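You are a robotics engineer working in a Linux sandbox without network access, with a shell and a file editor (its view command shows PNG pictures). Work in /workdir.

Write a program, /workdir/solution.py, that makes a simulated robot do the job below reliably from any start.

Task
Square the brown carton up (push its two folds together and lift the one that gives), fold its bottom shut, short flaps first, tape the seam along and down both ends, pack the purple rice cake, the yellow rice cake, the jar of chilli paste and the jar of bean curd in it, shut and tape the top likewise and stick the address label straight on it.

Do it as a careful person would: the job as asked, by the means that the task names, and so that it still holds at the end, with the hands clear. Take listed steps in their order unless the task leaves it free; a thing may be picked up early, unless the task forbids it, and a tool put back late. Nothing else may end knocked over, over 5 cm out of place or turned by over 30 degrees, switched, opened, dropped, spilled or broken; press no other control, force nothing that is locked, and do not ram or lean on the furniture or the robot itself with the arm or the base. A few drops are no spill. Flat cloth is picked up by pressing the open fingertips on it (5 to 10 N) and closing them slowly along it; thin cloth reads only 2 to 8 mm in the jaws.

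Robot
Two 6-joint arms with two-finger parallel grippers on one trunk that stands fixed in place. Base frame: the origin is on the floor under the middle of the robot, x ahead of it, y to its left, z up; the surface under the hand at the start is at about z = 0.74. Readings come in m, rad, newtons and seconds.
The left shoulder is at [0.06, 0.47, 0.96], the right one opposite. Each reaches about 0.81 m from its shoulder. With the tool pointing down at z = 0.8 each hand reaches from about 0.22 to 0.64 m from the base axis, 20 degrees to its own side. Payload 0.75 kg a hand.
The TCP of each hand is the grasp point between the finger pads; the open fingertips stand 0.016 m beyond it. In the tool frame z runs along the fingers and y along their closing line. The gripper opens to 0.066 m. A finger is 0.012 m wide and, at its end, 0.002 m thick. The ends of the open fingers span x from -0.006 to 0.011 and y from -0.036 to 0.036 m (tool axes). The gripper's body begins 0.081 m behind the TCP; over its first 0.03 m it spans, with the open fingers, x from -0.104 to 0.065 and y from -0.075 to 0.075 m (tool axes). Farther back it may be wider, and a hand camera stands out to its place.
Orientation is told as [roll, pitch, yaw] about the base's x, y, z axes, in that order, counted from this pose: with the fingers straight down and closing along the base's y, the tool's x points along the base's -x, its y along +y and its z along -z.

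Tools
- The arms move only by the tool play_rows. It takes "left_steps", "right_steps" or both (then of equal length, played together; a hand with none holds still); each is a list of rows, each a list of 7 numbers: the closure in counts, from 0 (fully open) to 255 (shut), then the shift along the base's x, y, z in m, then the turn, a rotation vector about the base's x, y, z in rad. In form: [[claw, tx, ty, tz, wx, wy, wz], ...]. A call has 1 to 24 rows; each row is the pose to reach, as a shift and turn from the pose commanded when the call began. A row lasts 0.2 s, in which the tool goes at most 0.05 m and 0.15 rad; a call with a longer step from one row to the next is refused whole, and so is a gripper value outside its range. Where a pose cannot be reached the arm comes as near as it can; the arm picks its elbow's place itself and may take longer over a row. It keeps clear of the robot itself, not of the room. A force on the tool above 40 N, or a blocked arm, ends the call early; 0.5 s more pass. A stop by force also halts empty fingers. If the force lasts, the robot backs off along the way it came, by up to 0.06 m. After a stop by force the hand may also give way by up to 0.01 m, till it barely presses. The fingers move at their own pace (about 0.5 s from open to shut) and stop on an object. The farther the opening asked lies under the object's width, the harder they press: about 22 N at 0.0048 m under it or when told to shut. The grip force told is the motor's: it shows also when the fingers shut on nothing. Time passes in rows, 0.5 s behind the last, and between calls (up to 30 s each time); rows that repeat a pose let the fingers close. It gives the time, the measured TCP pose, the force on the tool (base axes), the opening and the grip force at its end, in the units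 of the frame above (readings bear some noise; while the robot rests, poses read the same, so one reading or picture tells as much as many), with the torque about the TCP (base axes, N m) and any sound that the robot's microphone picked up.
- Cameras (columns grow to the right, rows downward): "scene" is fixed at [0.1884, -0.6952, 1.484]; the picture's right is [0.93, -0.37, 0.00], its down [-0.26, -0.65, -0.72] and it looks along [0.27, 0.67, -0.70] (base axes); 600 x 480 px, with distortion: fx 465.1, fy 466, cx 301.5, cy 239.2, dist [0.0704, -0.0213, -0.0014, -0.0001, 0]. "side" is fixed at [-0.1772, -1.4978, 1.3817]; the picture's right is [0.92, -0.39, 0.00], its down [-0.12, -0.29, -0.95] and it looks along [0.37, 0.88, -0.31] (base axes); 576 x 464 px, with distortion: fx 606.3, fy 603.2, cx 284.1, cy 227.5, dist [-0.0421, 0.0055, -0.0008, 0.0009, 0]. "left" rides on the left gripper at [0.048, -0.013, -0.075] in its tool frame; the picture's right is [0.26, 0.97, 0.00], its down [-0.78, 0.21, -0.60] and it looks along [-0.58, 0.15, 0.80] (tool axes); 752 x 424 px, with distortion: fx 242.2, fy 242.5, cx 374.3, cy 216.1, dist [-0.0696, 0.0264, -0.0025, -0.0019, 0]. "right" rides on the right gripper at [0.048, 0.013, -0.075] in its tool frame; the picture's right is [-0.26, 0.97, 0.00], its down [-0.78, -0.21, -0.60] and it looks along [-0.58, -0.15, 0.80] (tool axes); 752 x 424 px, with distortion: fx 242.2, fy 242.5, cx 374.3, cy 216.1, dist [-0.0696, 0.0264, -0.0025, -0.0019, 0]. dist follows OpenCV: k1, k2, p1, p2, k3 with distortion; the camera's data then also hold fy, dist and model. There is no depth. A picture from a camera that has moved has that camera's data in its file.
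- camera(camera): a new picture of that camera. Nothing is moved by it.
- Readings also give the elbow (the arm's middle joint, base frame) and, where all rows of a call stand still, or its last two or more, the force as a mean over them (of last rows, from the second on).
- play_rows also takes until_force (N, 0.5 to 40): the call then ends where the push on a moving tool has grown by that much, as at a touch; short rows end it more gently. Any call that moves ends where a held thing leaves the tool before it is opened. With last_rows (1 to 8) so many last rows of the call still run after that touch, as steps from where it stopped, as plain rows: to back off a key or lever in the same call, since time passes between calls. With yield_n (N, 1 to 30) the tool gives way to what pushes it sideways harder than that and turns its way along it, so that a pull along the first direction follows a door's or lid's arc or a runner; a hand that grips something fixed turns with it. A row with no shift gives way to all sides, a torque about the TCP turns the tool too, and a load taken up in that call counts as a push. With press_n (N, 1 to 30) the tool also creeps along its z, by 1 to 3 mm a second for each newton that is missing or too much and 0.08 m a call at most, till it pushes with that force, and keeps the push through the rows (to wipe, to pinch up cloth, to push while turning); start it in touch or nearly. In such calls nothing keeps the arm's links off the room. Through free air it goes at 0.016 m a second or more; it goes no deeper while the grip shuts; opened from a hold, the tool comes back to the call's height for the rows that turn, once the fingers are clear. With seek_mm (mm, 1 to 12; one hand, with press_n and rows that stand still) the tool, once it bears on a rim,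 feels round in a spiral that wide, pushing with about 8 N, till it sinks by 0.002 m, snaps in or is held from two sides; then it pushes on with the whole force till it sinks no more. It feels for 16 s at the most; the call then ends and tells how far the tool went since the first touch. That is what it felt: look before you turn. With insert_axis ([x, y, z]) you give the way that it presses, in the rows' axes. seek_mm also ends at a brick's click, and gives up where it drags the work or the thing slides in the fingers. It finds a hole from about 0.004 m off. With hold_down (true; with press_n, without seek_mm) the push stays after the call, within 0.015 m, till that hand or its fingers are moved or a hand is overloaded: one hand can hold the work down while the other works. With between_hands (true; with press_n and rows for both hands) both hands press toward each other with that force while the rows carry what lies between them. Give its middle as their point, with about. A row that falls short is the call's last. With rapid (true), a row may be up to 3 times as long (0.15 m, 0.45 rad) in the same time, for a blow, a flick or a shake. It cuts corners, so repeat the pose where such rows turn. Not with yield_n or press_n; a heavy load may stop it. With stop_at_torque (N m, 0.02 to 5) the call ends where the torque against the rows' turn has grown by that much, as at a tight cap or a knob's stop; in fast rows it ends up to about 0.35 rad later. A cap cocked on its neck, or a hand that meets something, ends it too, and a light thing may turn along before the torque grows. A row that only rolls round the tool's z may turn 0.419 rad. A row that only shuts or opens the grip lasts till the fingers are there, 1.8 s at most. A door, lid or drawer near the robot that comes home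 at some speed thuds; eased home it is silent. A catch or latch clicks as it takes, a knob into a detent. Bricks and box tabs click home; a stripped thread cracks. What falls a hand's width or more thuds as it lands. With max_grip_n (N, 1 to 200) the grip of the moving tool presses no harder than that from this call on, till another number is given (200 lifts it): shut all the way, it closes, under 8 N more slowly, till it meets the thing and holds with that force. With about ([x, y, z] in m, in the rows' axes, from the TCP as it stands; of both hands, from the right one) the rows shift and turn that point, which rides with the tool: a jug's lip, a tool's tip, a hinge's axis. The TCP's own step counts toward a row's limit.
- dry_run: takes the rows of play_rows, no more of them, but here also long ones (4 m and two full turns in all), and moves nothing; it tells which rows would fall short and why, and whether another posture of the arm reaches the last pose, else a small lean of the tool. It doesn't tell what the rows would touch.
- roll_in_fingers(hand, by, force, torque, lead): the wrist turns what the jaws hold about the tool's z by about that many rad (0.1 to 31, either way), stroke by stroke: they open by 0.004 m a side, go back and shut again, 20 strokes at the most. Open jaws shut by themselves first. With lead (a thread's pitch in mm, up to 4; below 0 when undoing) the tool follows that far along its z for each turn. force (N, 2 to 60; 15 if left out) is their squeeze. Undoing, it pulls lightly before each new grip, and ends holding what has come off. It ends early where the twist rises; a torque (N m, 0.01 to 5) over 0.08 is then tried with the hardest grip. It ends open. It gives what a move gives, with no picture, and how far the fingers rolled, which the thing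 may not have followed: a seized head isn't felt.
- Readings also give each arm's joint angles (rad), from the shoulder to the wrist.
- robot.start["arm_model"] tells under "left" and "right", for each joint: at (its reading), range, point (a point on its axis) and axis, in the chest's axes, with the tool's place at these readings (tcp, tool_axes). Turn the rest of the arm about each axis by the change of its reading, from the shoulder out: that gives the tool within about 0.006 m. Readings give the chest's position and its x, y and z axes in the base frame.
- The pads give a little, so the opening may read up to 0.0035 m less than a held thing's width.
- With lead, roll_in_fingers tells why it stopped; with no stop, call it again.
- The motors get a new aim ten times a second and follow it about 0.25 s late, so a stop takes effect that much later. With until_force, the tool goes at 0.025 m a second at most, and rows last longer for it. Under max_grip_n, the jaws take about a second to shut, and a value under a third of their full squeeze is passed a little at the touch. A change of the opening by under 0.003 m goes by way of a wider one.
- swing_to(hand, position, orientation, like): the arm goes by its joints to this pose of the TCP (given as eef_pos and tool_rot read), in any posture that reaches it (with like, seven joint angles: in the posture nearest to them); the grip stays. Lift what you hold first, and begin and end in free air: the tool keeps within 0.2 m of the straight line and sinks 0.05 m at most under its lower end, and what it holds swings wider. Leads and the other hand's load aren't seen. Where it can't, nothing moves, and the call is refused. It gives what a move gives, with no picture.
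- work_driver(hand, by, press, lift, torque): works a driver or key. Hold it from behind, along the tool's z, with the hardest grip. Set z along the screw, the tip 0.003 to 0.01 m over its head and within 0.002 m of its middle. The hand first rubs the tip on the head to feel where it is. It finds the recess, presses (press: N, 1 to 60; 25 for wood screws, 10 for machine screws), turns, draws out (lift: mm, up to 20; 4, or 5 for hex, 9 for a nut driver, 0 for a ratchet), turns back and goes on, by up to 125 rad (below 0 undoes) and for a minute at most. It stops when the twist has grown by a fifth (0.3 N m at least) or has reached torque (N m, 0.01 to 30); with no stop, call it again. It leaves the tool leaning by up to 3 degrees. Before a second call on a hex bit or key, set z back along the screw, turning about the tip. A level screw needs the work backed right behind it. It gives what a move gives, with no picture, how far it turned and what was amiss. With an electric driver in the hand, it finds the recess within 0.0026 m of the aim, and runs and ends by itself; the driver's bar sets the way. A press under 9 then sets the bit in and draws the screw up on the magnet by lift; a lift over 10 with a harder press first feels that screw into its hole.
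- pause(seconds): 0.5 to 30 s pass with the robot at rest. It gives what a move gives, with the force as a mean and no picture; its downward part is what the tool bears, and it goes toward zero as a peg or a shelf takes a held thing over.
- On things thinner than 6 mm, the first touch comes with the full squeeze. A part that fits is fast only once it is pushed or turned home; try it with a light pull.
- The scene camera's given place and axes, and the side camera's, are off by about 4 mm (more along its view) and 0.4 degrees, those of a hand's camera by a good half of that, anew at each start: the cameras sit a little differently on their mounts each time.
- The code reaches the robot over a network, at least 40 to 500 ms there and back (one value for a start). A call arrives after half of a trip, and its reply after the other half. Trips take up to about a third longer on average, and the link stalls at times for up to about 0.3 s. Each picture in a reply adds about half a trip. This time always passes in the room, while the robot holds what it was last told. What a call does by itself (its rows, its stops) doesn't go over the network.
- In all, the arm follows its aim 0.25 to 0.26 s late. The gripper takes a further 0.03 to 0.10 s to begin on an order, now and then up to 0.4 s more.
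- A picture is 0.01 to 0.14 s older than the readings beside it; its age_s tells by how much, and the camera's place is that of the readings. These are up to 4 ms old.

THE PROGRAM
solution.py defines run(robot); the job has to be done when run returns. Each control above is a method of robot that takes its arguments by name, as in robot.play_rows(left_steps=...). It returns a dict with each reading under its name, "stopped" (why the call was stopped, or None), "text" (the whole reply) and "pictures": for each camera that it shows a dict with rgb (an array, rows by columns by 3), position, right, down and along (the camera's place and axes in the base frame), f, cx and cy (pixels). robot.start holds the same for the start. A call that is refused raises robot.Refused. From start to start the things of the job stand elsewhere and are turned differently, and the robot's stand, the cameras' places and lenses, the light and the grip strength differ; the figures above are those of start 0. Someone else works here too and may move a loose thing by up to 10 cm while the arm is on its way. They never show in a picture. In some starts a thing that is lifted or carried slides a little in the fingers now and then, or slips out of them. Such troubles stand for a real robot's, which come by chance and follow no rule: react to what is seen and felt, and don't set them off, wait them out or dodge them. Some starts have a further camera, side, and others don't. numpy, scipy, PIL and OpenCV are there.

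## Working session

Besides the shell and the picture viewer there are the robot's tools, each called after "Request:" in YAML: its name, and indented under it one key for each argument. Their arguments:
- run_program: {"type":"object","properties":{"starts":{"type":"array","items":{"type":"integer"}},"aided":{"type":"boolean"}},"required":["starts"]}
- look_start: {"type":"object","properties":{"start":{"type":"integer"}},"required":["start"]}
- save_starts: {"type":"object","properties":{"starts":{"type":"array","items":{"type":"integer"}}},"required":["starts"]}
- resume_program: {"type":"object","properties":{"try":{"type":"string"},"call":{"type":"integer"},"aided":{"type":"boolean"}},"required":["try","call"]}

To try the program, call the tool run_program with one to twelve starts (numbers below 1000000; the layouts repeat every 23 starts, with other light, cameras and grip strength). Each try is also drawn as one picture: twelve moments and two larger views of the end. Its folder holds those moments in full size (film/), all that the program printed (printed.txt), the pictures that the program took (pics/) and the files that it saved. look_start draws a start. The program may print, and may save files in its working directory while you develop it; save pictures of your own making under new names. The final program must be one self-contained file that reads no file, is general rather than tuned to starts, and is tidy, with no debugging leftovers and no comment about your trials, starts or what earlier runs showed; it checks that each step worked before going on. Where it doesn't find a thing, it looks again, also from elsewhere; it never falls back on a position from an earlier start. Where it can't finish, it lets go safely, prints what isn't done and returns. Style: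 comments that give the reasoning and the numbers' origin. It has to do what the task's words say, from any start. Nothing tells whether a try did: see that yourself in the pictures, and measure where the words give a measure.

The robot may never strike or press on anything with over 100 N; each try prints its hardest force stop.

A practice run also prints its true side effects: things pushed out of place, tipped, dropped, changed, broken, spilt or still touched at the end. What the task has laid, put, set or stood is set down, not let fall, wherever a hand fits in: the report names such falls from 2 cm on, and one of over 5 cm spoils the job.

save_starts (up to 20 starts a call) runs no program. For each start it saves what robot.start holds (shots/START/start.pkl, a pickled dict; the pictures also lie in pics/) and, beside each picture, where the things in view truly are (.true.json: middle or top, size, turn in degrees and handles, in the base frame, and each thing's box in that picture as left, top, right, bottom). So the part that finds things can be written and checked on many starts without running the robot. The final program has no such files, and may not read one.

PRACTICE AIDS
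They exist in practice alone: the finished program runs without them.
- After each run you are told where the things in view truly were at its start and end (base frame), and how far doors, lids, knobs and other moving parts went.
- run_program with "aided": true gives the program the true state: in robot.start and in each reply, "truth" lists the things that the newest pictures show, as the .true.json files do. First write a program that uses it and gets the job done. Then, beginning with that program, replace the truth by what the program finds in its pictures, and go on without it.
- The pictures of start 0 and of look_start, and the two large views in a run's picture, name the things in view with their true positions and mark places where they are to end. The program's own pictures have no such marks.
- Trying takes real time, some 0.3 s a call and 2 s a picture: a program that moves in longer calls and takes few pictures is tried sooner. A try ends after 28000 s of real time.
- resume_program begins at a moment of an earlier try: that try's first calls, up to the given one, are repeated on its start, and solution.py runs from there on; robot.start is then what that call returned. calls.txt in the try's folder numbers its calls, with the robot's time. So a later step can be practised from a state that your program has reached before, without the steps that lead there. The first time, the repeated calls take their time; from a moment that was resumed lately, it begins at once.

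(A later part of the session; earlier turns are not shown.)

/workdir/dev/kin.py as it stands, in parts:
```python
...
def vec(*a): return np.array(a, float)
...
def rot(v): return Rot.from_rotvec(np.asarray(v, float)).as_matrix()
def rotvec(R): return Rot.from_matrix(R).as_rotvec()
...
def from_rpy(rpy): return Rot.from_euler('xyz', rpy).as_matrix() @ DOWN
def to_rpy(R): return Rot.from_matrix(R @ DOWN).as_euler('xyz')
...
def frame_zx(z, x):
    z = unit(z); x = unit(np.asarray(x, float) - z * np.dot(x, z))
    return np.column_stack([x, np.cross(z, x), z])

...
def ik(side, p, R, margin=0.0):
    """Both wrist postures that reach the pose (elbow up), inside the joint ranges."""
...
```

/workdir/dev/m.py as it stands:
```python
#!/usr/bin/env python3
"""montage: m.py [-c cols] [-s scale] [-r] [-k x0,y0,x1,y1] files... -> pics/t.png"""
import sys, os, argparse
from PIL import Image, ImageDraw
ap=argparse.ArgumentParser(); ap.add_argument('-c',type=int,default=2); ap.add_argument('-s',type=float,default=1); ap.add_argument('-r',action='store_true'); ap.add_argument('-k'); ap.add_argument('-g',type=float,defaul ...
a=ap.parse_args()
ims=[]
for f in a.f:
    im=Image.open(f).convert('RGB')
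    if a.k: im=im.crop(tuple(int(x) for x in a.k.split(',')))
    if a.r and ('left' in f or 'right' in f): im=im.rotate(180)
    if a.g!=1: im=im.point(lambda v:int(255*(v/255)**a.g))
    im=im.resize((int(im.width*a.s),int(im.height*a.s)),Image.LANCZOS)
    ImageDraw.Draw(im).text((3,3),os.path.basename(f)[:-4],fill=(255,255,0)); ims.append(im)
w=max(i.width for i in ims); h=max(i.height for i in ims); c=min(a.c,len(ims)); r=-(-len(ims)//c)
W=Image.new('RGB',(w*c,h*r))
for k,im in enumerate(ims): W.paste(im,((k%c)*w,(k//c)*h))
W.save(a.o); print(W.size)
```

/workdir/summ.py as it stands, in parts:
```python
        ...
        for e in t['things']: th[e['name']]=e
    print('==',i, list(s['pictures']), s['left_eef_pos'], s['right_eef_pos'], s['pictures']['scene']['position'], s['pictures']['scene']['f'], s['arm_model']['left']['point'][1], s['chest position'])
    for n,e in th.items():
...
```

View /workdir/pics/t.png

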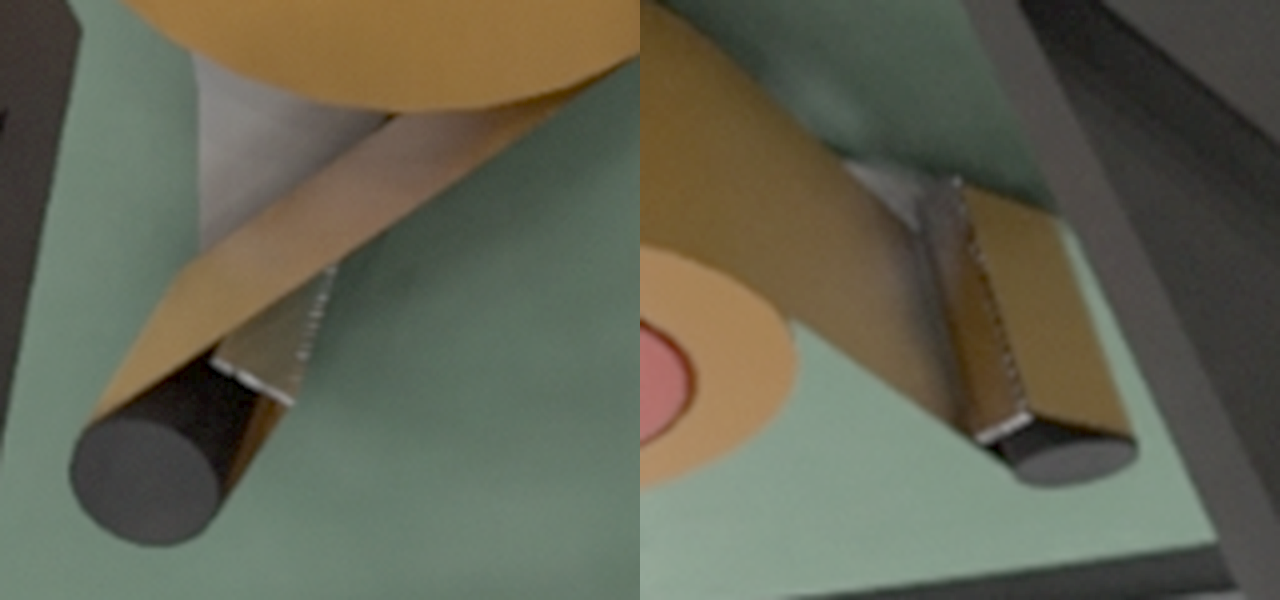

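View /workdir/pics/u.png

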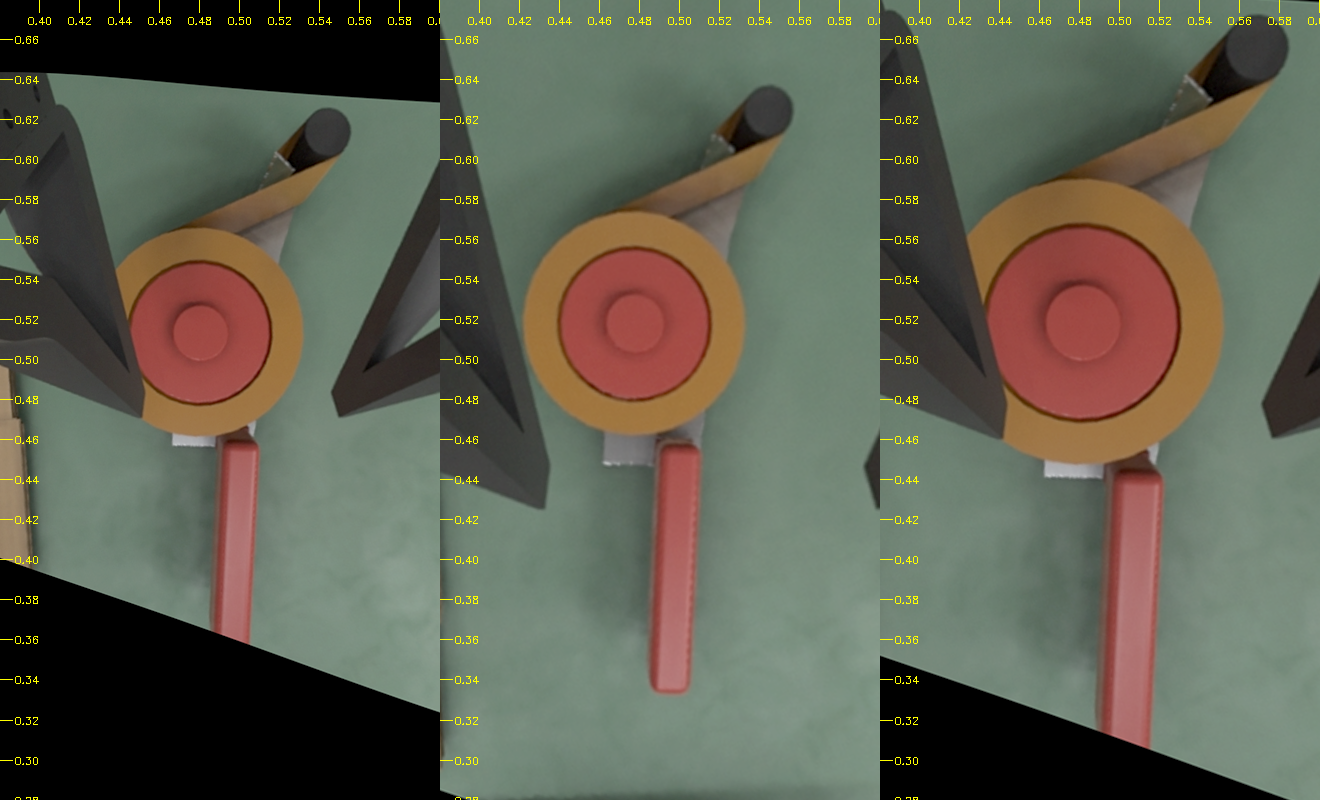

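```bash
cd /workdir; cat > dev/lib.py <<'EOF'
from kin import *
import json, time
np.set_printoptions(precision=3, suppress=True, linewidth=200)
HANDS = ('left', 'right')
OPEN, SHUT = 0, 255
def claw(width): return float(np.clip(255 * (1 - width / 0.066), 0, 255))
def slerp(R0, R1, t): return rot(rotvec(R1 @ R0.T) * t) @ R0

class Bot:
    def __init__(self, robot):
        self.robot = robot; self.truth = {}
        self.p, self.R, self.q, self.force, self.torque, self.width = {}, {}, {}, {}, {}, {}
        st = robot.start
        if 'left_eef_pos' not in st: st = robot.pause(seconds=0.5)
        self.read(st)
        self.aim = {h: (self.p[h].copy(), self.R[h].copy()) for h in HANDS}
        self.grip = {h: OPEN if self.width[h] > 0.06 else SHUT for h in HANDS}
        self.n = 0
    def read(self, r):
        self.last = r
        for t in r.get('truth') or []: self.truth[t['name'].replace('brown carton ', '')] = t
        if 'left_eef_pos' not in r: return r
        for h in HANDS:
            self.p[h] = np.array(r[h + '_eef_pos']); self.R[h] = from_rpy(r[h + '_tool_rot'])
            self.q[h] = np.delete(r[h + '_joint angles'], 2); self.force[h] = np.array(r[h + '_wrist_force'])
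            self.torque[h] = np.array(r[h + '_wrist_torque']); self.width[h] = r[h + '_grip_width']
        return r
    def sync(self, *hands):
        for h in hands or HANDS: self.aim[h] = (self.p[h].copy(), self.R[h].copy())
    def look(self, cam, name=None):
        self.truth = {}
        pic = self.read(self.robot.camera(camera=cam))['pictures'][cam]
        return pic
    def play(self, step=0.02, turn=0.1, hold=0, **kw):
        """left=/right= lists of (p, R[, grip]) way points; both lists have the same length."""
        paths = {h: kw.pop(h) for h in HANDS if kw.get(h) is not None}
        for h in HANDS: kw.pop(h, None)
        paths = {h: [w] if isinstance(w, tuple) else w for h, w in paths.items()}
        rows = {h: [] for h in paths}
        cur = {h: self.aim[h] + (self.grip[h],) for h in paths}
        for k in range(len(next(iter(paths.values())))):
            nxt = {}
            for h in paths:
                w = paths[h][k]
                nxt[h] = (cur[h][0] if w[0] is None else np.asarray(w[0], float), cur[h][1] if w[1] is None else w[1], w[2] if len(w) > 2 else cur[h][2])
            n = int(np.ceil(max(max(np.linalg.norm(nxt[h][0] - cur[h][0]) / step, np.linalg.norm(rotvec(nxt[h][1] @ cur[h][1].T)) / turn, 1e-6) for h in paths)))
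            for h in paths:
                for t in np.arange(1, n + 1) / n:
                    rows[h].append((cur[h][0] + (nxt[h][0] - cur[h][0]) * t, slerp(cur[h][1], nxt[h][1], t), nxt[h][2]))
            cur = nxt
        for h in paths: rows[h] += rows[h][-1:] * hold
        total = len(next(iter(rows.values())))
        size = int(np.ceil(total / np.ceil(total / 24)))
        for i in range(0, total, size):
            steps = {h + '_steps': [[g, *(p - self.aim[h][0]), *rotvec(R @ self.aim[h][1].T)] for p, R, g in rows[h][i:i + size]] for h in paths}
            steps = {k: np.round(v, 5).tolist() for k, v in steps.items()}
            r = self.read(self.robot.play_rows(**steps, **kw))
            for h in paths:
                p, R, g = rows[h][min(i + size, total) - 1]; self.aim[h] = (p, R); self.grip[h] = g
            extra = [l for l in r['text'].split('\n') if not l.startswith(('time', 'left_', 'right_', 'chest', 'left joints', 'right joints'))]
            if extra: print('   !', r['time'], extra)
            if r['stopped']:
                print('   ! stopped', r['time'], r['stopped']); self.sync(*paths); return r['stopped']
    def go(self, step=0.04, turn=0.14, fix=1, **paths):
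        """Free-air move, then correct what the soft joints fell short."""
        hs = [h for h in HANDS if paths.get(h) is not None]
        stop = self.play(step=step, turn=turn, **paths)
        if stop: return stop
        goal = {h: self.aim[h] for h in hs}
        for _ in range(fix):
            self.sync(*hs)
            if max(np.linalg.norm(goal[h][0] - self.p[h]) for h in hs) < 0.002: break
            self.play(**goal)
    def swing(self, h, p, R, like=None, fix=1):
        kw = {} if like is None else {'like': np.insert(like, 2, 0).tolist()}
        self.read(self.robot.swing_to(hand=h, position=list(map(float, p)), orientation=list(map(float, to_rpy(R))), **kw))
        self.aim[h] = (np.array(p, float), R)
        if fix: self.sync(h); self.play(**{h: (p, R)})
    def set_grip(self, h, g, **kw): return self.play(**{h: (None, None, g)}, **kw)
    def state(self, tag=''):
        print(tag, 't=%.1f' % self.last.get('time', -1), ' | '.join('%s p%s e%s F%s w%.4f' % (h[0], self.p[h], self.p[h] - self.aim[h][0], np.round(self.force[h]), self.width[h]) for h in HANDS))
    def angles(self, tag=''):
        t = self.truth
        print(tag, ' '.join('%s=%s' % (''.join(w[0] for w in k.split()), v['now']) for k, v in sorted(t.items()) if 'now' in v), [(k, t[k]['centre'], t[k]['yaw'], t[k]['tilt']) for k in ('brown carton', 'red tape gun') if k in t])
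EOF
cat > solution.py <<'EOF'
import sys; sys.path.insert(0,'/workdir/dev')
from lib import *
def run(robot):
    b=Bot(robot)
    c=b.truth['brown carton']; yaw=np.radians(c['yaw'])
    u=vec(np.cos(yaw),np.sin(yaw),0)  # from left fold to right fold
    v=np.cross(Z,u)
    L=vec(*c['centre'][:2],0.74)-u*0.12; Rf=L+u*0.41
    t=np.radians(20)
    RL=frame_zx(u*np.sin(t)-Z*np.cos(t), -u); RR=frame_zx(-u*np.sin(t)-Z*np.cos(t), u)
    tipL=lambda P: P-RL[:,2]*0.016
    tipR=lambda P: P-RR[:,2]*0.016
    print(ik('left',tipL(L),RL), ik('right',tipR(Rf),RR))
    g=claw(0.05)
    b.go(left=(tipL(L-u*0.025+Z*0.15),RL,g), right=(tipR(Rf+u*0.025+Z*0.15),RR,g)); b.state('above')
    b.go(left=(tipL(L-u*0.025+Z*0.02),RL), right=(tipR(Rf+u*0.025+Z*0.02),RR)); b.state('low')
    for h in HANDS:
        for k in range(8):
            b.play(**{h:(b.aim[h][0]-Z*0.004,None)}); b.state(h)
    b.look('left'); b.look('right'); b.look('side')
    for k in range(14):
        b.play(left=(b.aim['left'][0]+u*0.004,None), right=(b.aim['right'][0]-u*0.004,None)); b.state('push')
    b.look('left'); b.look('right'); b.look('side'); b.angles()
EOF
```

```text
(no output)
```

Request:
run_program:
  starts: [0]
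  aided: true

```text
start 0: the program ran to its end; ended at 32 s after 40 calls; force stops 2, the hardest at 50 N; side effects: pc carton left is still touched; picture: runs/005_start0/film.png
truly, at the start (base frame, m): brown carton middle [0.426, -0.101, 0.742], turned -90.0 degrees; purple rice cake middle [0.363, 0.127, 0.758], turned -103.0 degrees; brown carton inside top [0.376, -0.101, 0.828], turned -90.0 degrees; yellow rice cake middle [0.367, 0.222, 0.758], turned -82.0 degrees; jar of chilli paste middle [0.335, 0.339, 0.769], turned -65.0 degrees; jar of bean curd middle [0.529, 0.121, 0.769], turned 94.0 degrees; address label middle [0.617, 0.247, 0.815], turned -68.0 degrees; brown carton left bottom flap middle [0.331, -0.066, 0.749], turned to 0.0 degrees (shut 90.0, open 0.0); brown carton front bottom flap middle [0.327, -0.101, 0.742], turned to 0.0 degrees (shut 90.0, open 0.0); label feeder middle [0.641, 0.257, 0.777], turned -68.0 degrees; brown carton left wall middle [0.426, -0.066, 0.749], turned to 2.0 degrees (shut 90.0, open 0.0); brown carton back bottom flap middle [0.327, -0.271, 0.752], turned to 0.0 degrees (shut 90.0, open 0.0); brown carton right bottom flap middle [0.331, -0.306, 0.745], turned to -0.0 degrees (shut 90.0, open 0.0); brown carton back wall middle [0.426, -0.271, 0.752], turned to 178.0 degrees (shut 90.0, open 0.0); brown carton left top flap middle [0.521, -0.065, 0.749], turned to 0.0 degrees (shut 90.0, open 0.0); brown carton front top flap middle [0.525, -0.101, 0.742], turned to 0.0 degrees (shut 90.0, open 0.0)
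truly, at the end (base frame, m): brown carton middle [0.428, -0.132, 0.742], turned -89.0 degrees; purple rice cake middle [0.363, 0.127, 0.758], turned -103.0 degrees; brown carton inside top [0.379, -0.133, 0.828], turned -89.0 degrees; yellow rice cake middle [0.367, 0.222, 0.758], turned -82.0 degrees; jar of chilli paste middle [0.335, 0.339, 0.769], turned -65.0 degrees; jar of bean curd middle [0.529, 0.121, 0.769], turned 94.0 degrees; address label middle [0.617, 0.247, 0.815], turned -68.0 degrees; brown carton right wall middle [0.432, -0.337, 0.745], turned to 2.0 degrees (shut 90.0, open 0.0); brown carton back wall middle [0.432, -0.302, 0.752], turned to 178.0 degrees (shut 90.0, open 0.0); brown carton left wall middle [0.427, -0.097, 0.749], turned to 2.0 degrees (shut 90.0, open 0.0); brown carton right top flap middle [0.527, -0.335, 0.745], turned to 0.0 degrees (shut 90.0, open 0.0); brown carton back top flap middle [0.53, -0.3, 0.752], turned to 0.0 degrees (shut 90.0, open 0.0); brown carton left top flap middle [0.522, -0.095, 0.749], turned to 0.0 degrees (shut 90.0, open 0.0); red tape gun middle [0.479, -0.481, 0.769], turned 2.0 degrees; brown carton right bottom flap middle [0.337, -0.339, 0.745], turned to -0.0 degrees (shut 90.0, open 0.0); brown carton left bottom flap middle [0.332, -0.099, 0.749], turned to 0.0 degrees (shut 90.0, open 0.0)
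truly, parts that move: brown carton left bottom flap turns from 90 (shut) to 0 (open) degrees: 0 at the start, 0 to 0 on the way, 0 at the end; brown carton front bottom flap turns from 90 (shut) to 0 (open) degrees: 0 at the start, 0 to 0 on the way, 0 at the end; brown carton left wall turns from 90 (shut) to 0 (open) degrees: 2 at the start, 2 to 2 on the way, 2 at the end; brown carton back bottom flap turns from 90 (shut) to 0 (open) degrees: 0 at the start, 0 to 0 on the way, 0 at the end; brown carton right bottom flap turns from 90 (shut) to 0 (open) degrees: -0 at the start, -0 to -0 on the way, -0 at the end; brown carton back wall turns from 90 (shut) to 0 (open) degrees: 178 at the start, 178 to 178 on the way, 178 at the end; brown carton left top flap turns from 90 (shut) to 0 (open) degrees: 0 at the start, 0 to 0 on the way, 0 at the end; brown carton front top flap turns from 90 (shut) to 0 (open) degrees: 0 at the start, 0 to 0 on the way, 0 at the end
 r p[ 0.456 -0.407  0.803] e[ 0.001 -0.003 -0.   ] F[ 2. -1.  0.] w0.0497
   ! 23.2 ['stops so far: 2, the hardest at 50 N']
push t=23.2 l p[0.43  0.032 0.762] e[0.004 0.001 0.015] F[-3.  3.  1.] w0.0500 | r p[ 0.456 -0.403  0.803] e[ 0.001 -0.002 -0.   ] F[0. 1. 0.] w0.0497
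   ! 24.0 ['stops so far: 2, the hardest at 50 N']
push t=24.0 l p[0.431 0.03  0.762] e[0.004 0.003 0.015] F[-3.  4.  1.] w0.0500 | r p[ 0.456 -0.399  0.802] e[ 0.001 -0.003 -0.001] F[ 1. -0.  0.] w0.0497
   ! 24.8 ['stops so far: 2, the hardest at 50 N']
push t=24.8 l p[0.431 0.026 0.762] e[0.005 0.003 0.016] F[-3.  4.  2.] w0.0500 | r p[ 0.456 -0.395  0.803] e[ 0.001 -0.003 -0.   ] F[ 1. -0.  0.] w0.0497
   ! 25.6 ['stops so far: 2, the hardest at 50 N']
push t=25.6 l p[0.431 0.022 0.762] e[0.005 0.003 0.015] F[-3.  4.  1.] w0.0500 | r p[ 0.456 -0.391  0.803] e[ 0.001 -0.002 -0.   ] F[ 1. -0.  1.] w0.0497
   ! 26.4 ['stops so far: 2, the hardest at 50 N']
push t=26.4 l p[0.432 0.018 0.763] e[0.005 0.003 0.016] F[-3.  3.  2.] w0.0500 | r p[ 0.456 -0.387  0.803] e[ 0.001 -0.002 -0.001] F[ 1. -1.  1.] w0.0497
   ! 27.1 ['stops so far: 2, the hardest at 50 N']
push t=27.1 l p[0.432 0.014 0.763] e[0.006 0.003 0.017] F[-3.  5.  1.] w0.0500 | r p[ 0.456 -0.383  0.803] e[ 0.001 -0.002 -0.   ] F[ 0. -1.  1.] w0.0497
   ! 27.9 ['stops so far: 2, the hardest at 50 N']
push t=27.9 l p[0.433 0.01  0.763] e[0.006 0.002 0.017] F[-3.  4.  3.] w0.0500 | r p[ 0.456 -0.379  0.803] e[ 0.    -0.003 -0.001] F[ 1. -0.  1.] w0.0497
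   ! 28.7 ['stops so far: 2, the hardest at 50 N']
push t=28.7 l p[0.433 0.006 0.764] e[0.007 0.003 0.017] F[-3.  4.  3.] w0.0500 | r p[ 0.455 -0.375  0.803] e[-0.    -0.003 -0.001] F[ 1. -0.  1.] w0.0497
   ! 29.6 ['stops so far: 2, the hardest at 50 N']
push t=29.6 l p[0.433 0.001 0.764] e[0.007 0.002 0.018] F[-2.  5.  3.] w0.0500 | r p[ 0.455 -0.371  0.802] e[-0.    -0.003 -0.001] F[-1.  0.  0.] w0.0497
   ! 30.4 ['stops so far: 2, the hardest at 50 N']
push t=30.4 l p[ 0.434 -0.003  0.764] e[0.008 0.002 0.018] F[-4.  5.  4.] w0.0500 | r p[ 0.455 -0.367  0.802] e[-0.001 -0.003 -0.001] F[-1. -0. -0.] w0.0497
   ! 31.2 ['stops so far: 2, the hardest at 50 N']
push t=31.2 l p[ 0.436 -0.006  0.764] e[0.009 0.003 0.018] F[-4.  7.  5.] w0.0499 | r p[ 0.454 -0.362  0.802] e[-0.001 -0.002 -0.001] F[-1. -1.  1.] w0.0497
 btf=0.0 bw=178.0 lbf=0.0 ltf=0.0 lw=2.0 rbf=-0.0 rtf=0.0 rw=2.0 [('brown carton', [0.428, -0.132, 0.742], -89.0, 0), ('red tape gun', [0.479, -0.481, 0.769], 2.0, 0)]
```

```bash
cd /workdir; grep -v 'stops so far' runs/005_start0/printed.txt | head -24 | cut -c1-220; ls runs/005_start0/pics/*.png; dev/m.py -c 3 -s 0.7 -g 0.75 $(ls runs/005_start0/pics/*.png | tail -6)
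```

```text
[array([ 0.8  ,  0.893,  1.235,  0.343,  0.787, -0.986]), array([ 0.8  ,  0.893,  1.235, -2.799, -0.787,  2.155])] [array([ 0.014,  0.513,  2.039,  0.583,  0.67 , -2.033]), array([ 0.014,  0.513,  2.039, -2.559, -0.67 , 
above t=3.8 l p[0.425 0.048 0.905] e[-0.001 -0.001 -0.   ] F[-4.  2. -1.] w0.0500 | r p[ 0.427 -0.421  0.906] e[0.001 0.001 0.001] F[-3.  0.  0.] w0.0501
   ! stopped 6.0 stopped in row 2 (right hand): the force on the tool passed its limit at 50 N (the readings are from after the stop); the commanded pose is now the measured one
low t=6.0 l p[0.426 0.047 0.778] e[0. 0. 0.] F[ 1. -0.  0.] w0.0500 | r p[ 0.443 -0.419  0.804] e[0. 0. 0.] F[ 0. -1.  5.] w0.0513
left t=6.8 l p[0.427 0.047 0.779] e[ 0.    -0.001  0.004] F[-0.  1.  1.] w0.0500 | r p[ 0.443 -0.418  0.805] e[-0.  0.  0.] F[1. 0. 2.] w0.0478
left t=7.6 l p[0.428 0.045 0.778] e[ 0.001 -0.002  0.008] F[-0.  1.  2.] w0.0500 | r p[ 0.443 -0.418  0.805] e[-0.  0.  0.] F[ 0. -0.  1.] w0.0476
left t=8.4 l p[0.428 0.045 0.775] e[ 0.001 -0.003  0.009] F[-1. -0.  1.] w0.0500 | r p[ 0.443 -0.418  0.805] e[-0.  0.  0.] F[ 0. -1.  2.] w0.0476
left t=9.2 l p[0.428 0.045 0.772] e[ 0.001 -0.002  0.009] F[0. 0. 0.] w0.0500 | r p[ 0.443 -0.418  0.805] e[-0.  0.  0.] F[ 0. -0.  2.] w0.0476
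left t=9.9 l p[0.428 0.045 0.767] e[ 0.001 -0.002  0.009] F[-0.  1.  2.] w0.0500 | r p[ 0.443 -0.418  0.805] e[-0.     0.     0.001] F[-0. -0.  1.] w0.0475
left t=10.8 l p[0.428 0.045 0.763] e[ 0.001 -0.002  0.009] F[-1. -0.  0.] w0.0500 | r p[ 0.443 -0.418  0.805] e[-0.     0.     0.001] F[-1. -0.  1.] w0.0475
left t=11.5 l p[0.427 0.046 0.76 ] e[ 0.001 -0.002  0.01 ] F[0. 2. 4.] w0.0500 | r p[ 0.443 -0.418  0.805] e[-0.     0.     0.001] F[-0. -0.  1.] w0.0475
left t=12.3 l p[0.428 0.045 0.76 ] e[ 0.001 -0.002  0.014] F[-1.  3.  7.] w0.0503 | r p[ 0.443 -0.419  0.805] e[-0.     0.     0.001] F[ 0. -1.  1.] w0.0476
right t=13.3 l p[0.428 0.045 0.76 ] e[ 0.001 -0.002  0.014] F[-3.  4.  8.] w0.0508 | r p[ 0.444 -0.418  0.805] e[0.001 0.001 0.004] F[-3.  0.  3.] w0.0550
right t=14.1 l p[0.428 0.045 0.76 ] e[ 0.001 -0.002  0.013] F[-3.  4.  8.] w0.0504 | r p[ 0.444 -0.418  0.804] e[0.001 0.001 0.008] F[-6.  0. 12.] w0.0488
right t=14.9 l p[0.428 0.045 0.76 ] e[ 0.001 -0.002  0.013] F[-2.  4.  8.] w0.0504 | r p[ 0.446 -0.417  0.804] e[0.003 0.001 0.011] F[-6. -2. 18.] w0.0485
right t=15.7 l p[0.428 0.045 0.76 ] e[ 0.002 -0.002  0.013] F[-2.  4.  8.] w0.0504 | r p[ 0.447 -0.417  0.803] e[0.004 0.001 0.015] F[-8. -2. 22.] w0.0483
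right t=16.4 l p[0.428 0.045 0.759] e[ 0.002 -0.002  0.013] F[-2.  4.  8.] w0.0504 | r p[ 0.45  -0.417  0.803] e[0.007 0.002 0.019] F[-8. -1. 25.] w0.0486
right t=17.2 l p[0.428 0.045 0.759] e[ 0.002 -0.002  0.013] F[-2.  3.  7.] w0.0503 | r p[ 0.451 -0.417  0.803] e[0.008 0.002 0.022] F[-11.  -1.  31.] w0.0481
right t=18.0 l p[0.428 0.045 0.759] e[ 0.002 -0.002  0.013] F[-2.  4.  8.] w0.0504 | r p[ 0.453 -0.417  0.802] e[0.01  0.002 0.026] F[-12.  -1.  34.] w0.0479
   ! stopped 19.1 stopped in row 1 (right hand): the force on the tool passed its limit at 40 N (the readings are from after the stop); the commanded pose is now the measured one
right t=19.1 l p[0.428 0.045 0.76 ] e[ 0.001 -0.002  0.013] F[-2.  2.  6.] w0.0503 | r p[ 0.455 -0.416  0.803] e[0. 0. 0.] F[ 1. -0.  4.] w0.0483
push t=20.8 l p[0.43  0.044 0.762] e[0.003 0.001 0.016] F[-3.  3.  0.] w0.0500 | r p[ 0.456 -0.415  0.803] e[ 0.001 -0.003 -0.   ] F[ 1. -1.  1.] w0.0498
push t=21.6 l p[0.43  0.041 0.763] e[0.004 0.002 0.016] F[-2.  4.  1.] w0.0500 | r p[ 0.456 -0.413  0.803] e[ 0.001 -0.004 -0.   ] F[ 0. -1.  0.] w0.0497
push t=22.4 l p[0.43  0.037 0.762] e[0.004 0.002 0.016] F[-2.  3.  1.] w0.0500 | r p[ 0.456 -0.407  0.803] e[ 0.001 -0.003 -0.   ] F[ 2. -1.  0.] w0.0497
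runs/005_start0/pics/000_left.png
runs/005_start0/pics/000_right.png
runs/005_start0/pics/000_scene.png
runs/005_start0/pics/000_side.png
runs/005_start0/pics/024_left.png
runs/005_start0/pics/025_right.png
runs/005_start0/pics/026_side.png
runs/005_start0/pics/043_left.png
runs/005_start0/pics/044_right.png
runs/005_start0/pics/045_side.png
(1578, 648)
```

View /workdir/pics/t.png

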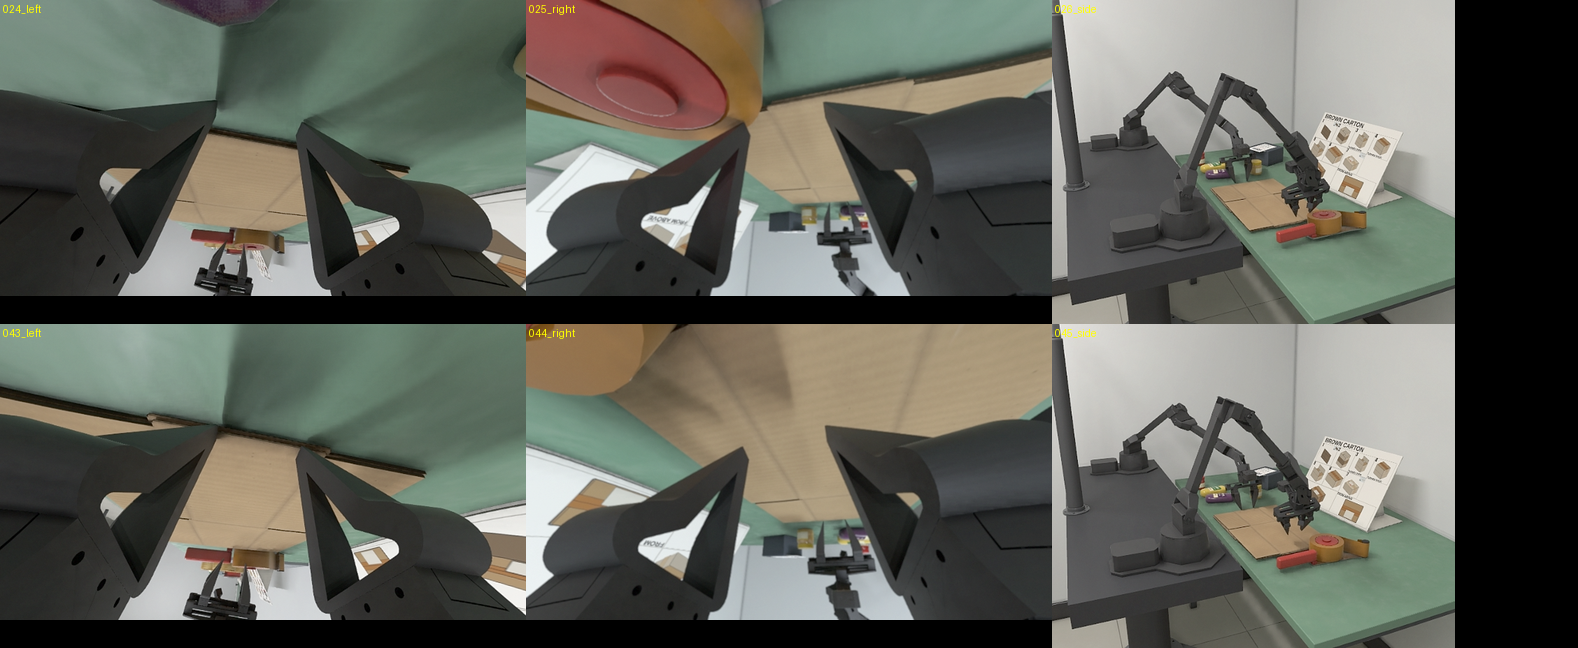

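```bash
cd /workdir; sed -i "s/'left joints', 'right joints'))/'left joints', 'right joints', 'stops so far', 'stopped'))/" dev/lib.py
cat > solution.py <<'EOF'
import sys; sys.path.insert(0,'/workdir/dev')
from lib import *
def run(robot):
    b=Bot(robot)
    c=b.truth['brown carton']; yaw=np.radians(c['yaw'])
    u=vec(np.cos(yaw),np.sin(yaw),0)  # from left fold to right fold
    v=np.cross(Z,u)
    L=vec(*c['centre'][:2],0.74)-u*0.12; Rf=L+u*0.41
    t=np.radians(15)
    RL=frame_zx(u*np.sin(t)-Z*np.cos(t), -u); RR=frame_zx(-u*np.sin(t)-Z*np.cos(t), u)
    tipL=lambda P: P-RL[:,2]*0.016
    tipR=lambda P: P-RR[:,2]*0.016
    g=claw(0.03)
    b.go(left=(tipL(L-u*0.025+Z*0.12),RL,g), right=(tipR(Rf+u*0.025+Z*0.12),RR,g)); b.state('above')
    b.play(left=(tipL(L-u*0.025+Z*0.02),RL), right=(tipR(Rf+u*0.025+Z*0.02),RR)); b.state('low')
    for h in HANDS:
        b.play(**{h:(b.aim[h][0]-Z*0.04,None)},step=0.004,until_force=4); b.state(h)
        print(b.last['text'].split('\n')[0:2], b.last['stopped'])
    b.look('left'); b.look('right')
    for k in range(10):
        b.play(left=(b.aim['left'][0]+u*0.004,None), right=(b.aim['right'][0]-u*0.004,None)); b.state('push')
    b.look('left'); b.look('right'); b.angles()
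    for k in range(6):
        b.play(right=(b.aim['right'][0]-u*0.001+Z*0.008,None)); b.state('lift')
    b.look('left'); b.look('right'); b.angles()
EOF
```

```text
(no output)
```

Request:
run_program:
  starts: [16]
  aided: true

```text
start 16: the program ran to its end; ended at 23 s after 27 calls; force stops 0; side effects: pc carton is still touched; pc carton right is still touched; pc carton back is still touched; pc carton left is still touched; picture: runs/006_start16/film.png
truly, at the start (base frame, m): brown carton middle [0.41, -0.015, 0.742], turned -90.0 degrees; purple rice cake middle [0.335, 0.185, 0.758], turned -87.0 degrees; brown carton inside top [0.36, -0.015, 0.828], turned -90.0 degrees; yellow rice cake middle [0.302, 0.298, 0.758], turned -35.0 degrees; jar of chilli paste middle [0.42, 0.278, 0.769], turned 174.0 degrees; jar of bean curd middle [0.616, 0.156, 0.769], turned 180.0 degrees; address label middle [0.515, 0.285, 0.815], turned -90.0 degrees; brown carton left bottom flap middle [0.315, 0.02, 0.749], turned to 0.0 degrees (shut 90.0, open 0.0); brown carton front bottom flap middle [0.311, -0.015, 0.742], turned to 0.0 degrees (shut 90.0, open 0.0); brown carton left wall middle [0.41, 0.02, 0.749], turned to 2.0 degrees (shut 90.0, open 0.0); brown carton back bottom flap middle [0.311, -0.185, 0.752], turned to 0.0 degrees (shut 90.0, open 0.0); brown carton back wall middle [0.41, -0.185, 0.752], turned to 178.0 degrees (shut 90.0, open 0.0); brown carton left top flap middle [0.505, 0.02, 0.749], turned to 0.0 degrees (shut 90.0, open 0.0); brown carton front top flap middle [0.509, -0.015, 0.742], turned to 0.0 degrees (shut 90.0, open 0.0); brown carton right bottom flap middle [0.315, -0.22, 0.745], turned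 to -0.0 degrees (shut 90.0, open 0.0); brown carton right wall middle [0.41, -0.22, 0.745], turned to 2.0 degrees (shut 90.0, open 0.0)
truly, at the end (base frame, m): brown carton middle [0.414, -0.015, 0.752], turned -92.0 degrees; purple rice cake middle [0.335, 0.185, 0.758], turned -87.0 degrees; brown carton inside top [0.364, -0.006, 0.839], turned -92.0 degrees; yellow rice cake middle [0.302, 0.298, 0.758], turned -35.0 degrees; jar of chilli paste middle [0.42, 0.278, 0.769], turned 174.0 degrees; jar of bean curd middle [0.616, 0.156, 0.769], turned 180.0 degrees; address label middle [0.515, 0.285, 0.815], turned -90.0 degrees; brown carton left wall middle [0.415, 0.021, 0.756], turned to 2.0 degrees (shut 90.0, open 0.0); brown carton right wall middle [0.408, -0.219, 0.774], turned to 2.0 degrees (shut 90.0, open 0.0); red tape gun middle [0.424, -0.426, 0.769], turned 10.0 degrees; brown carton left top flap middle [0.51, 0.018, 0.756], turned to 0.0 degrees (shut 90.0, open 0.0); brown carton back wall middle [0.409, -0.183, 0.777], turned to 178.0 degrees (shut 90.0, open 0.0); brown carton right top flap middle [0.503, -0.221, 0.774], turned to -0.0 degrees (shut 90.0, open 0.0); brown carton right bottom flap middle [0.313, -0.216, 0.774], turned to -0.0 degrees (shut 90.0, open 0.0); brown carton left bottom flap middle [0.32, 0.023, 0.756], turned to 0.0 degrees (shut 90.0, open 0.0); brown carton front top flap middle [0.512, -0.017, 0.752], turned to 0.0 degrees (shut 90.0, open 0.0)
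truly, parts that move: brown carton left bottom flap turns from 90 (shut) to 0 (open) degrees: 0 at the start, 0 to 0 on the way, 0 at the end; brown carton front bottom flap turns from 90 (shut) to 0 (open) degrees: 0 at the start, 0 to 0 on the way, 0 at the end; brown carton left wall turns from 90 (shut) to 0 (open) degrees: 2 at the start, 2 to 2 on the way, 2 at the end; brown carton back bottom flap turns from 90 (shut) to 0 (open) degrees: 0 at the start, 0 to 0 on the way, 0 at the end; brown carton back wall turns from 90 (shut) to 0 (open) degrees: 178 at the start, 178 to 178 on the way, 178 at the end; brown carton left top flap turns from 90 (shut) to 0 (open) degrees: 0 at the start, 0 to 0 on the way, 0 at the end; brown carton front top flap turns from 90 (shut) to 0 (open) degrees: 0 at the start, 0 to 0 on the way, 0 at the end; brown carton right bottom flap turns from 90 (shut) to 0 (open) degrees: -0 at the start, -0 to -0 on the way, -0 at the end
t=12.5 l p[0.414 0.123 0.758] e[0.001 0.003 0.002] F[-2.  2.  0.] w0.0298 | r p[ 0.406 -0.324  0.764] e[-0.003 -0.003  0.   ] F[-1. -1.  0.] w0.0299
push t=13.3 l p[0.414 0.119 0.758] e[0.001 0.003 0.002] F[-3.  2.  1.] w0.0298 | r p[ 0.407 -0.32   0.765] e[-0.001 -0.003  0.001] F[-1. -1. -0.] w0.0299
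push t=14.1 l p[0.414 0.116 0.758] e[0.001 0.004 0.002] F[-2.  2.  2.] w0.0298 | r p[ 0.406 -0.317  0.766] e[-0.003 -0.004  0.001] F[-2. -1.  0.] w0.0299
push t=14.9 l p[0.414 0.111 0.758] e[0.001 0.003 0.002] F[-2.  3.  2.] w0.0298 | r p[ 0.407 -0.312  0.766] e[-0.002 -0.003  0.002] F[-0. -1.  0.] w0.0299
push t=15.7 l p[0.416 0.11  0.757] e[0.003 0.006 0.001] F[-3.  4.  0.] w0.0298 | r p[ 0.408 -0.311  0.766] e[-0.001 -0.006  0.002] F[-2. -3.  0.] w0.0299
push t=16.4 l p[0.417 0.11  0.756] e[0.004 0.01  0.   ] F[-2.  6.  2.] w0.0298 | r p[ 0.409 -0.311  0.766] e[ 0.    -0.01   0.002] F[-2. -5.  2.] w0.0299
push t=17.2 l p[0.419 0.109 0.756] e[0.006 0.013 0.   ] F[-2.  9.  4.] w0.0301 | r p[ 0.41  -0.311  0.766] e[ 0.002 -0.014  0.002] F[-2. -7.  4.] w0.0299
push t=18.0 l p[0.421 0.109 0.756] e[0.008 0.017 0.   ] F[-3. 11.  4.] w0.0301 | r p[ 0.411 -0.311  0.766] e[ 0.003 -0.018  0.001] F[-3. -9.  4.] w0.0299
 bw=178.0 ftf=0.0 lbf=0.0 ltf=0.0 lw=2.0 rbf=-0.0 rtf=-0.0 rw=2.0 [('brown carton', [0.413, -0.015, 0.742], -91.0, 0), ('red tape gun', [0.424, -0.426, 0.769], 10.0, 0)]
lift t=19.0 l p[0.421 0.108 0.756] e[0.008 0.016 0.   ] F[-3. 10.  4.] w0.0301 | r p[ 0.409 -0.311  0.766] e[ 0.001 -0.019 -0.006] F[-1. -8. -1.] w0.0299
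lift t=19.8 l p[0.421 0.108 0.756] e[0.008 0.016 0.   ] F[-3. 10.  4.] w0.0301 | r p[ 0.407 -0.311  0.77 ] e[-0.001 -0.02  -0.01 ] F[-1. -8. -3.] w0.0299
lift t=20.6 l p[0.422 0.108 0.756] e[ 0.008  0.016 -0.   ] F[-2. 10.  3.] w0.0301 | r p[ 0.408 -0.31   0.778] e[-0.   -0.02 -0.01] F[-1. -9. -2.] w0.0299
lift t=21.4 l p[0.422 0.108 0.756] e[ 0.009  0.016 -0.   ] F[-4. 10.  3.] w0.0301 | r p[ 0.409 -0.31   0.787] e[ 0.    -0.021 -0.009] F[-1. -8. -2.] w0.0299
lift t=22.1 l p[0.422 0.108 0.756] e[ 0.009  0.016 -0.   ] F[-4. 10.  3.] w0.0301 | r p[ 0.408 -0.309  0.795] e[-0.    -0.021 -0.009] F[ 0. -8. -2.] w0.0299
lift t=22.9 l p[0.422 0.108 0.756] e[ 0.009  0.016 -0.   ] F[-3. 11.  3.] w0.0301 | r p[ 0.408 -0.308  0.803] e[-0.    -0.021 -0.009] F[-1. -8. -3.] w0.0299
 bw=178.0 ftf=0.0 lbf=0.0 ltf=0.0 lw=2.0 rbf=-0.0 rtf=-0.0 rw=2.0 [('brown carton', [0.414, -0.015, 0.752], -92.0, 5), ('red tape gun', [0.424, -0.426, 0.769], 10.0, 0)]
```

```bash
cd /workdir; cat > dev/last.sh <<'EOF'
#!/bin/bash
# usage: last.sh N [montage args]  -> montage of the last N pictures of the newest run
d=$(ls -d /workdir/runs/* | sort -t/ -k4 -n | tail -1); n=$1; shift
/workdir/dev/m.py -g 0.75 "$@" $(ls $d/pics/*.png | sort -V | grep -v '/000_' | tail -$n)
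EOF
cat > dev/pr.sh <<'EOF'
#!/bin/bash
d=$(ls -d /workdir/runs/* | sort -t/ -k4 -n | tail -1); echo $d; cut -c1-${1:-220} $d/printed.txt
EOF
chmod +x dev/*.sh; dev/pr.sh | head -18; dev/last.sh 6 -c 2 -s 0.7 -r
```

```text
/workdir/runs/006_start16
above t=4.0 l p[0.411 0.134 0.875] e[ 0.002 -0.     0.   ] F[-2.  2.  1.] w0.0298 | r p[ 0.409 -0.336  0.875] e[-0.001 -0.001 -0.001] F[1. 0. 0.] w0.0303
low t=5.6 l p[0.413 0.132 0.782] e[ 0.003 -0.003  0.007] F[0. 0. 1.] w0.0298 | r p[ 0.409 -0.333  0.778] e[-0.001  0.001  0.002] F[1. 1. 1.] w0.0303
   ! stopped 8.1 stopped in row 10 (left hand): the force on the tool changed by as much as was asked; the commanded pose now lies on the row's line, as far along as the tool got
left t=8.1 l p[0.413 0.132 0.756] e[0. 0. 0.] F[-0. -1.  4.] w0.0298 | r p[ 0.408 -0.333  0.777] e[-0.002  0.001  0.002] F[1. 0. 0.] w0.0303
['time: 8.1', 'left_eef_pos: [0.4131, 0.1322, 0.7561]'] stopped in row 10 (left hand): the force on the tool changed by as much as was asked; the commanded pose now lies on the row's line, as far along as the tool got
   ! stopped 9.9 stopped in row 6 (right hand): the force on the tool changed by as much as was asked; the commanded pose now lies on the row's line, as far along as the tool got
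right t=9.9 l p[0.413 0.132 0.756] e[-0.  0.  0.] F[1. 1. 1.] w0.0298 | r p[ 0.409 -0.333  0.764] e[0. 0. 0.] F[1. 1. 2.] w0.0300
['time: 9.9', 'left_eef_pos: [0.413, 0.1324, 0.7561]'] stopped in row 6 (right hand): the force on the tool changed by as much as was asked; the commanded pose now lies on the row's line, as far along as the tool got
push t=11.0 l p[0.414 0.13  0.758] e[0.001 0.002 0.002] F[-2.  2.  1.] w0.0298 | r p[ 0.408 -0.332  0.764] e[-0.001 -0.003  0.   ] F[ 0.  0. -1.] w0.0299
push t=11.7 l p[0.414 0.126 0.759] e[0.001 0.002 0.003] F[-3.  2.  1.] w0.0298 | r p[ 0.406 -0.328  0.764] e[-0.002 -0.003  0.   ] F[-1. -1.  0.] w0.0299
push t=12.5 l p[0.414 0.123 0.758] e[0.001 0.003 0.002] F[-2.  2.  0.] w0.0298 | r p[ 0.406 -0.324  0.764] e[-0.003 -0.003  0.   ] F[-1. -1.  0.] w0.0299
push t=13.3 l p[0.414 0.119 0.758] e[0.001 0.003 0.002] F[-3.  2.  1.] w0.0298 | r p[ 0.407 -0.32   0.765] e[-0.001 -0.003  0.001] F[-1. -1. -0.] w0.0299
push t=14.1 l p[0.414 0.116 0.758] e[0.001 0.004 0.002] F[-2.  2.  2.] w0.0298 | r p[ 0.406 -0.317  0.766] e[-0.003 -0.004  0.001] F[-2. -1.  0.] w0.0299
push t=14.9 l p[0.414 0.111 0.758] e[0.001 0.003 0.002] F[-2.  3.  2.] w0.0298 | r p[ 0.407 -0.312  0.766] e[-0.002 -0.003  0.002] F[-0. -1.  0.] w0.0299
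push t=15.7 l p[0.416 0.11  0.757] e[0.003 0.006 0.001] F[-3.  4.  0.] w0.0298 | r p[ 0.408 -0.311  0.766] e[-0.001 -0.006  0.002] F[-2. -3.  0.] w0.0299
push t=16.4 l p[0.417 0.11  0.756] e[0.004 0.01  0.   ] F[-2.  6.  2.] w0.0298 | r p[ 0.409 -0.311  0.766] e[ 0.    -0.01   0.002] F[-2. -5.  2.] w0.0299
push t=17.2 l p[0.419 0.109 0.756] e[0.006 0.013 0.   ] F[-2.  9.  4.] w0.0301 | r p[ 0.41  -0.311  0.766] e[ 0.002 -0.014  0.002] F[-2. -7.  4.] w0.0299
(1052, 888)
```

View /workdir/pics/t.png

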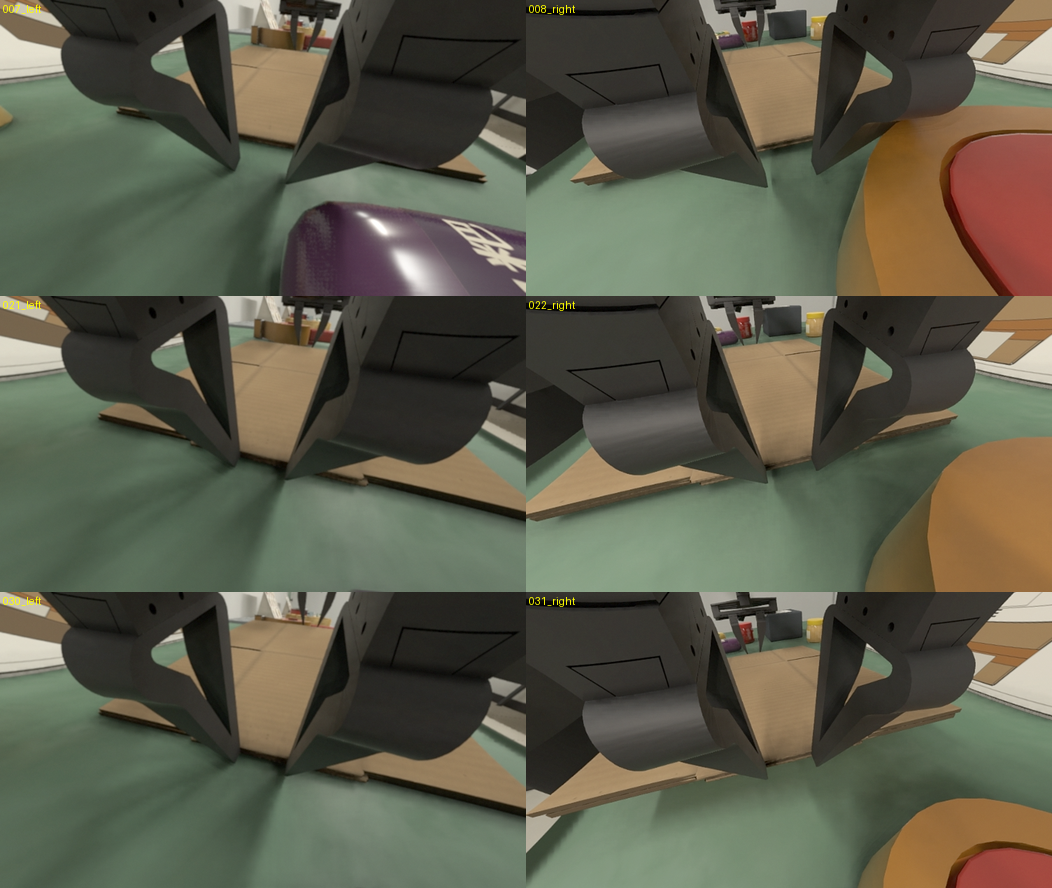

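```bash
cd /workdir; tail -3 runs/006_start16/calls.txt
cat > solution.py <<'EOF'
import sys; sys.path.insert(0,'/workdir/dev')
from lib import *
def run(robot):
    b=Bot(robot); b.grip={h:claw(0.03) for h in HANDS}
    u=-Y
    for k in range(12):
        b.play(left=(b.aim['left'][0]+u*0.003,None), right=(b.aim['right'][0]-u*0.003,None)); b.state('push')
        if b.p['left'][1]-b.p['right'][1]<0.395 or abs(b.force['left'][1])>32: break
    b.look('left'); b.angles(); b.look('right'); b.angles()
EOF
```

```text
25 22.9 s play_rows
26 23.0 s camera
27 23.1 s camera
```

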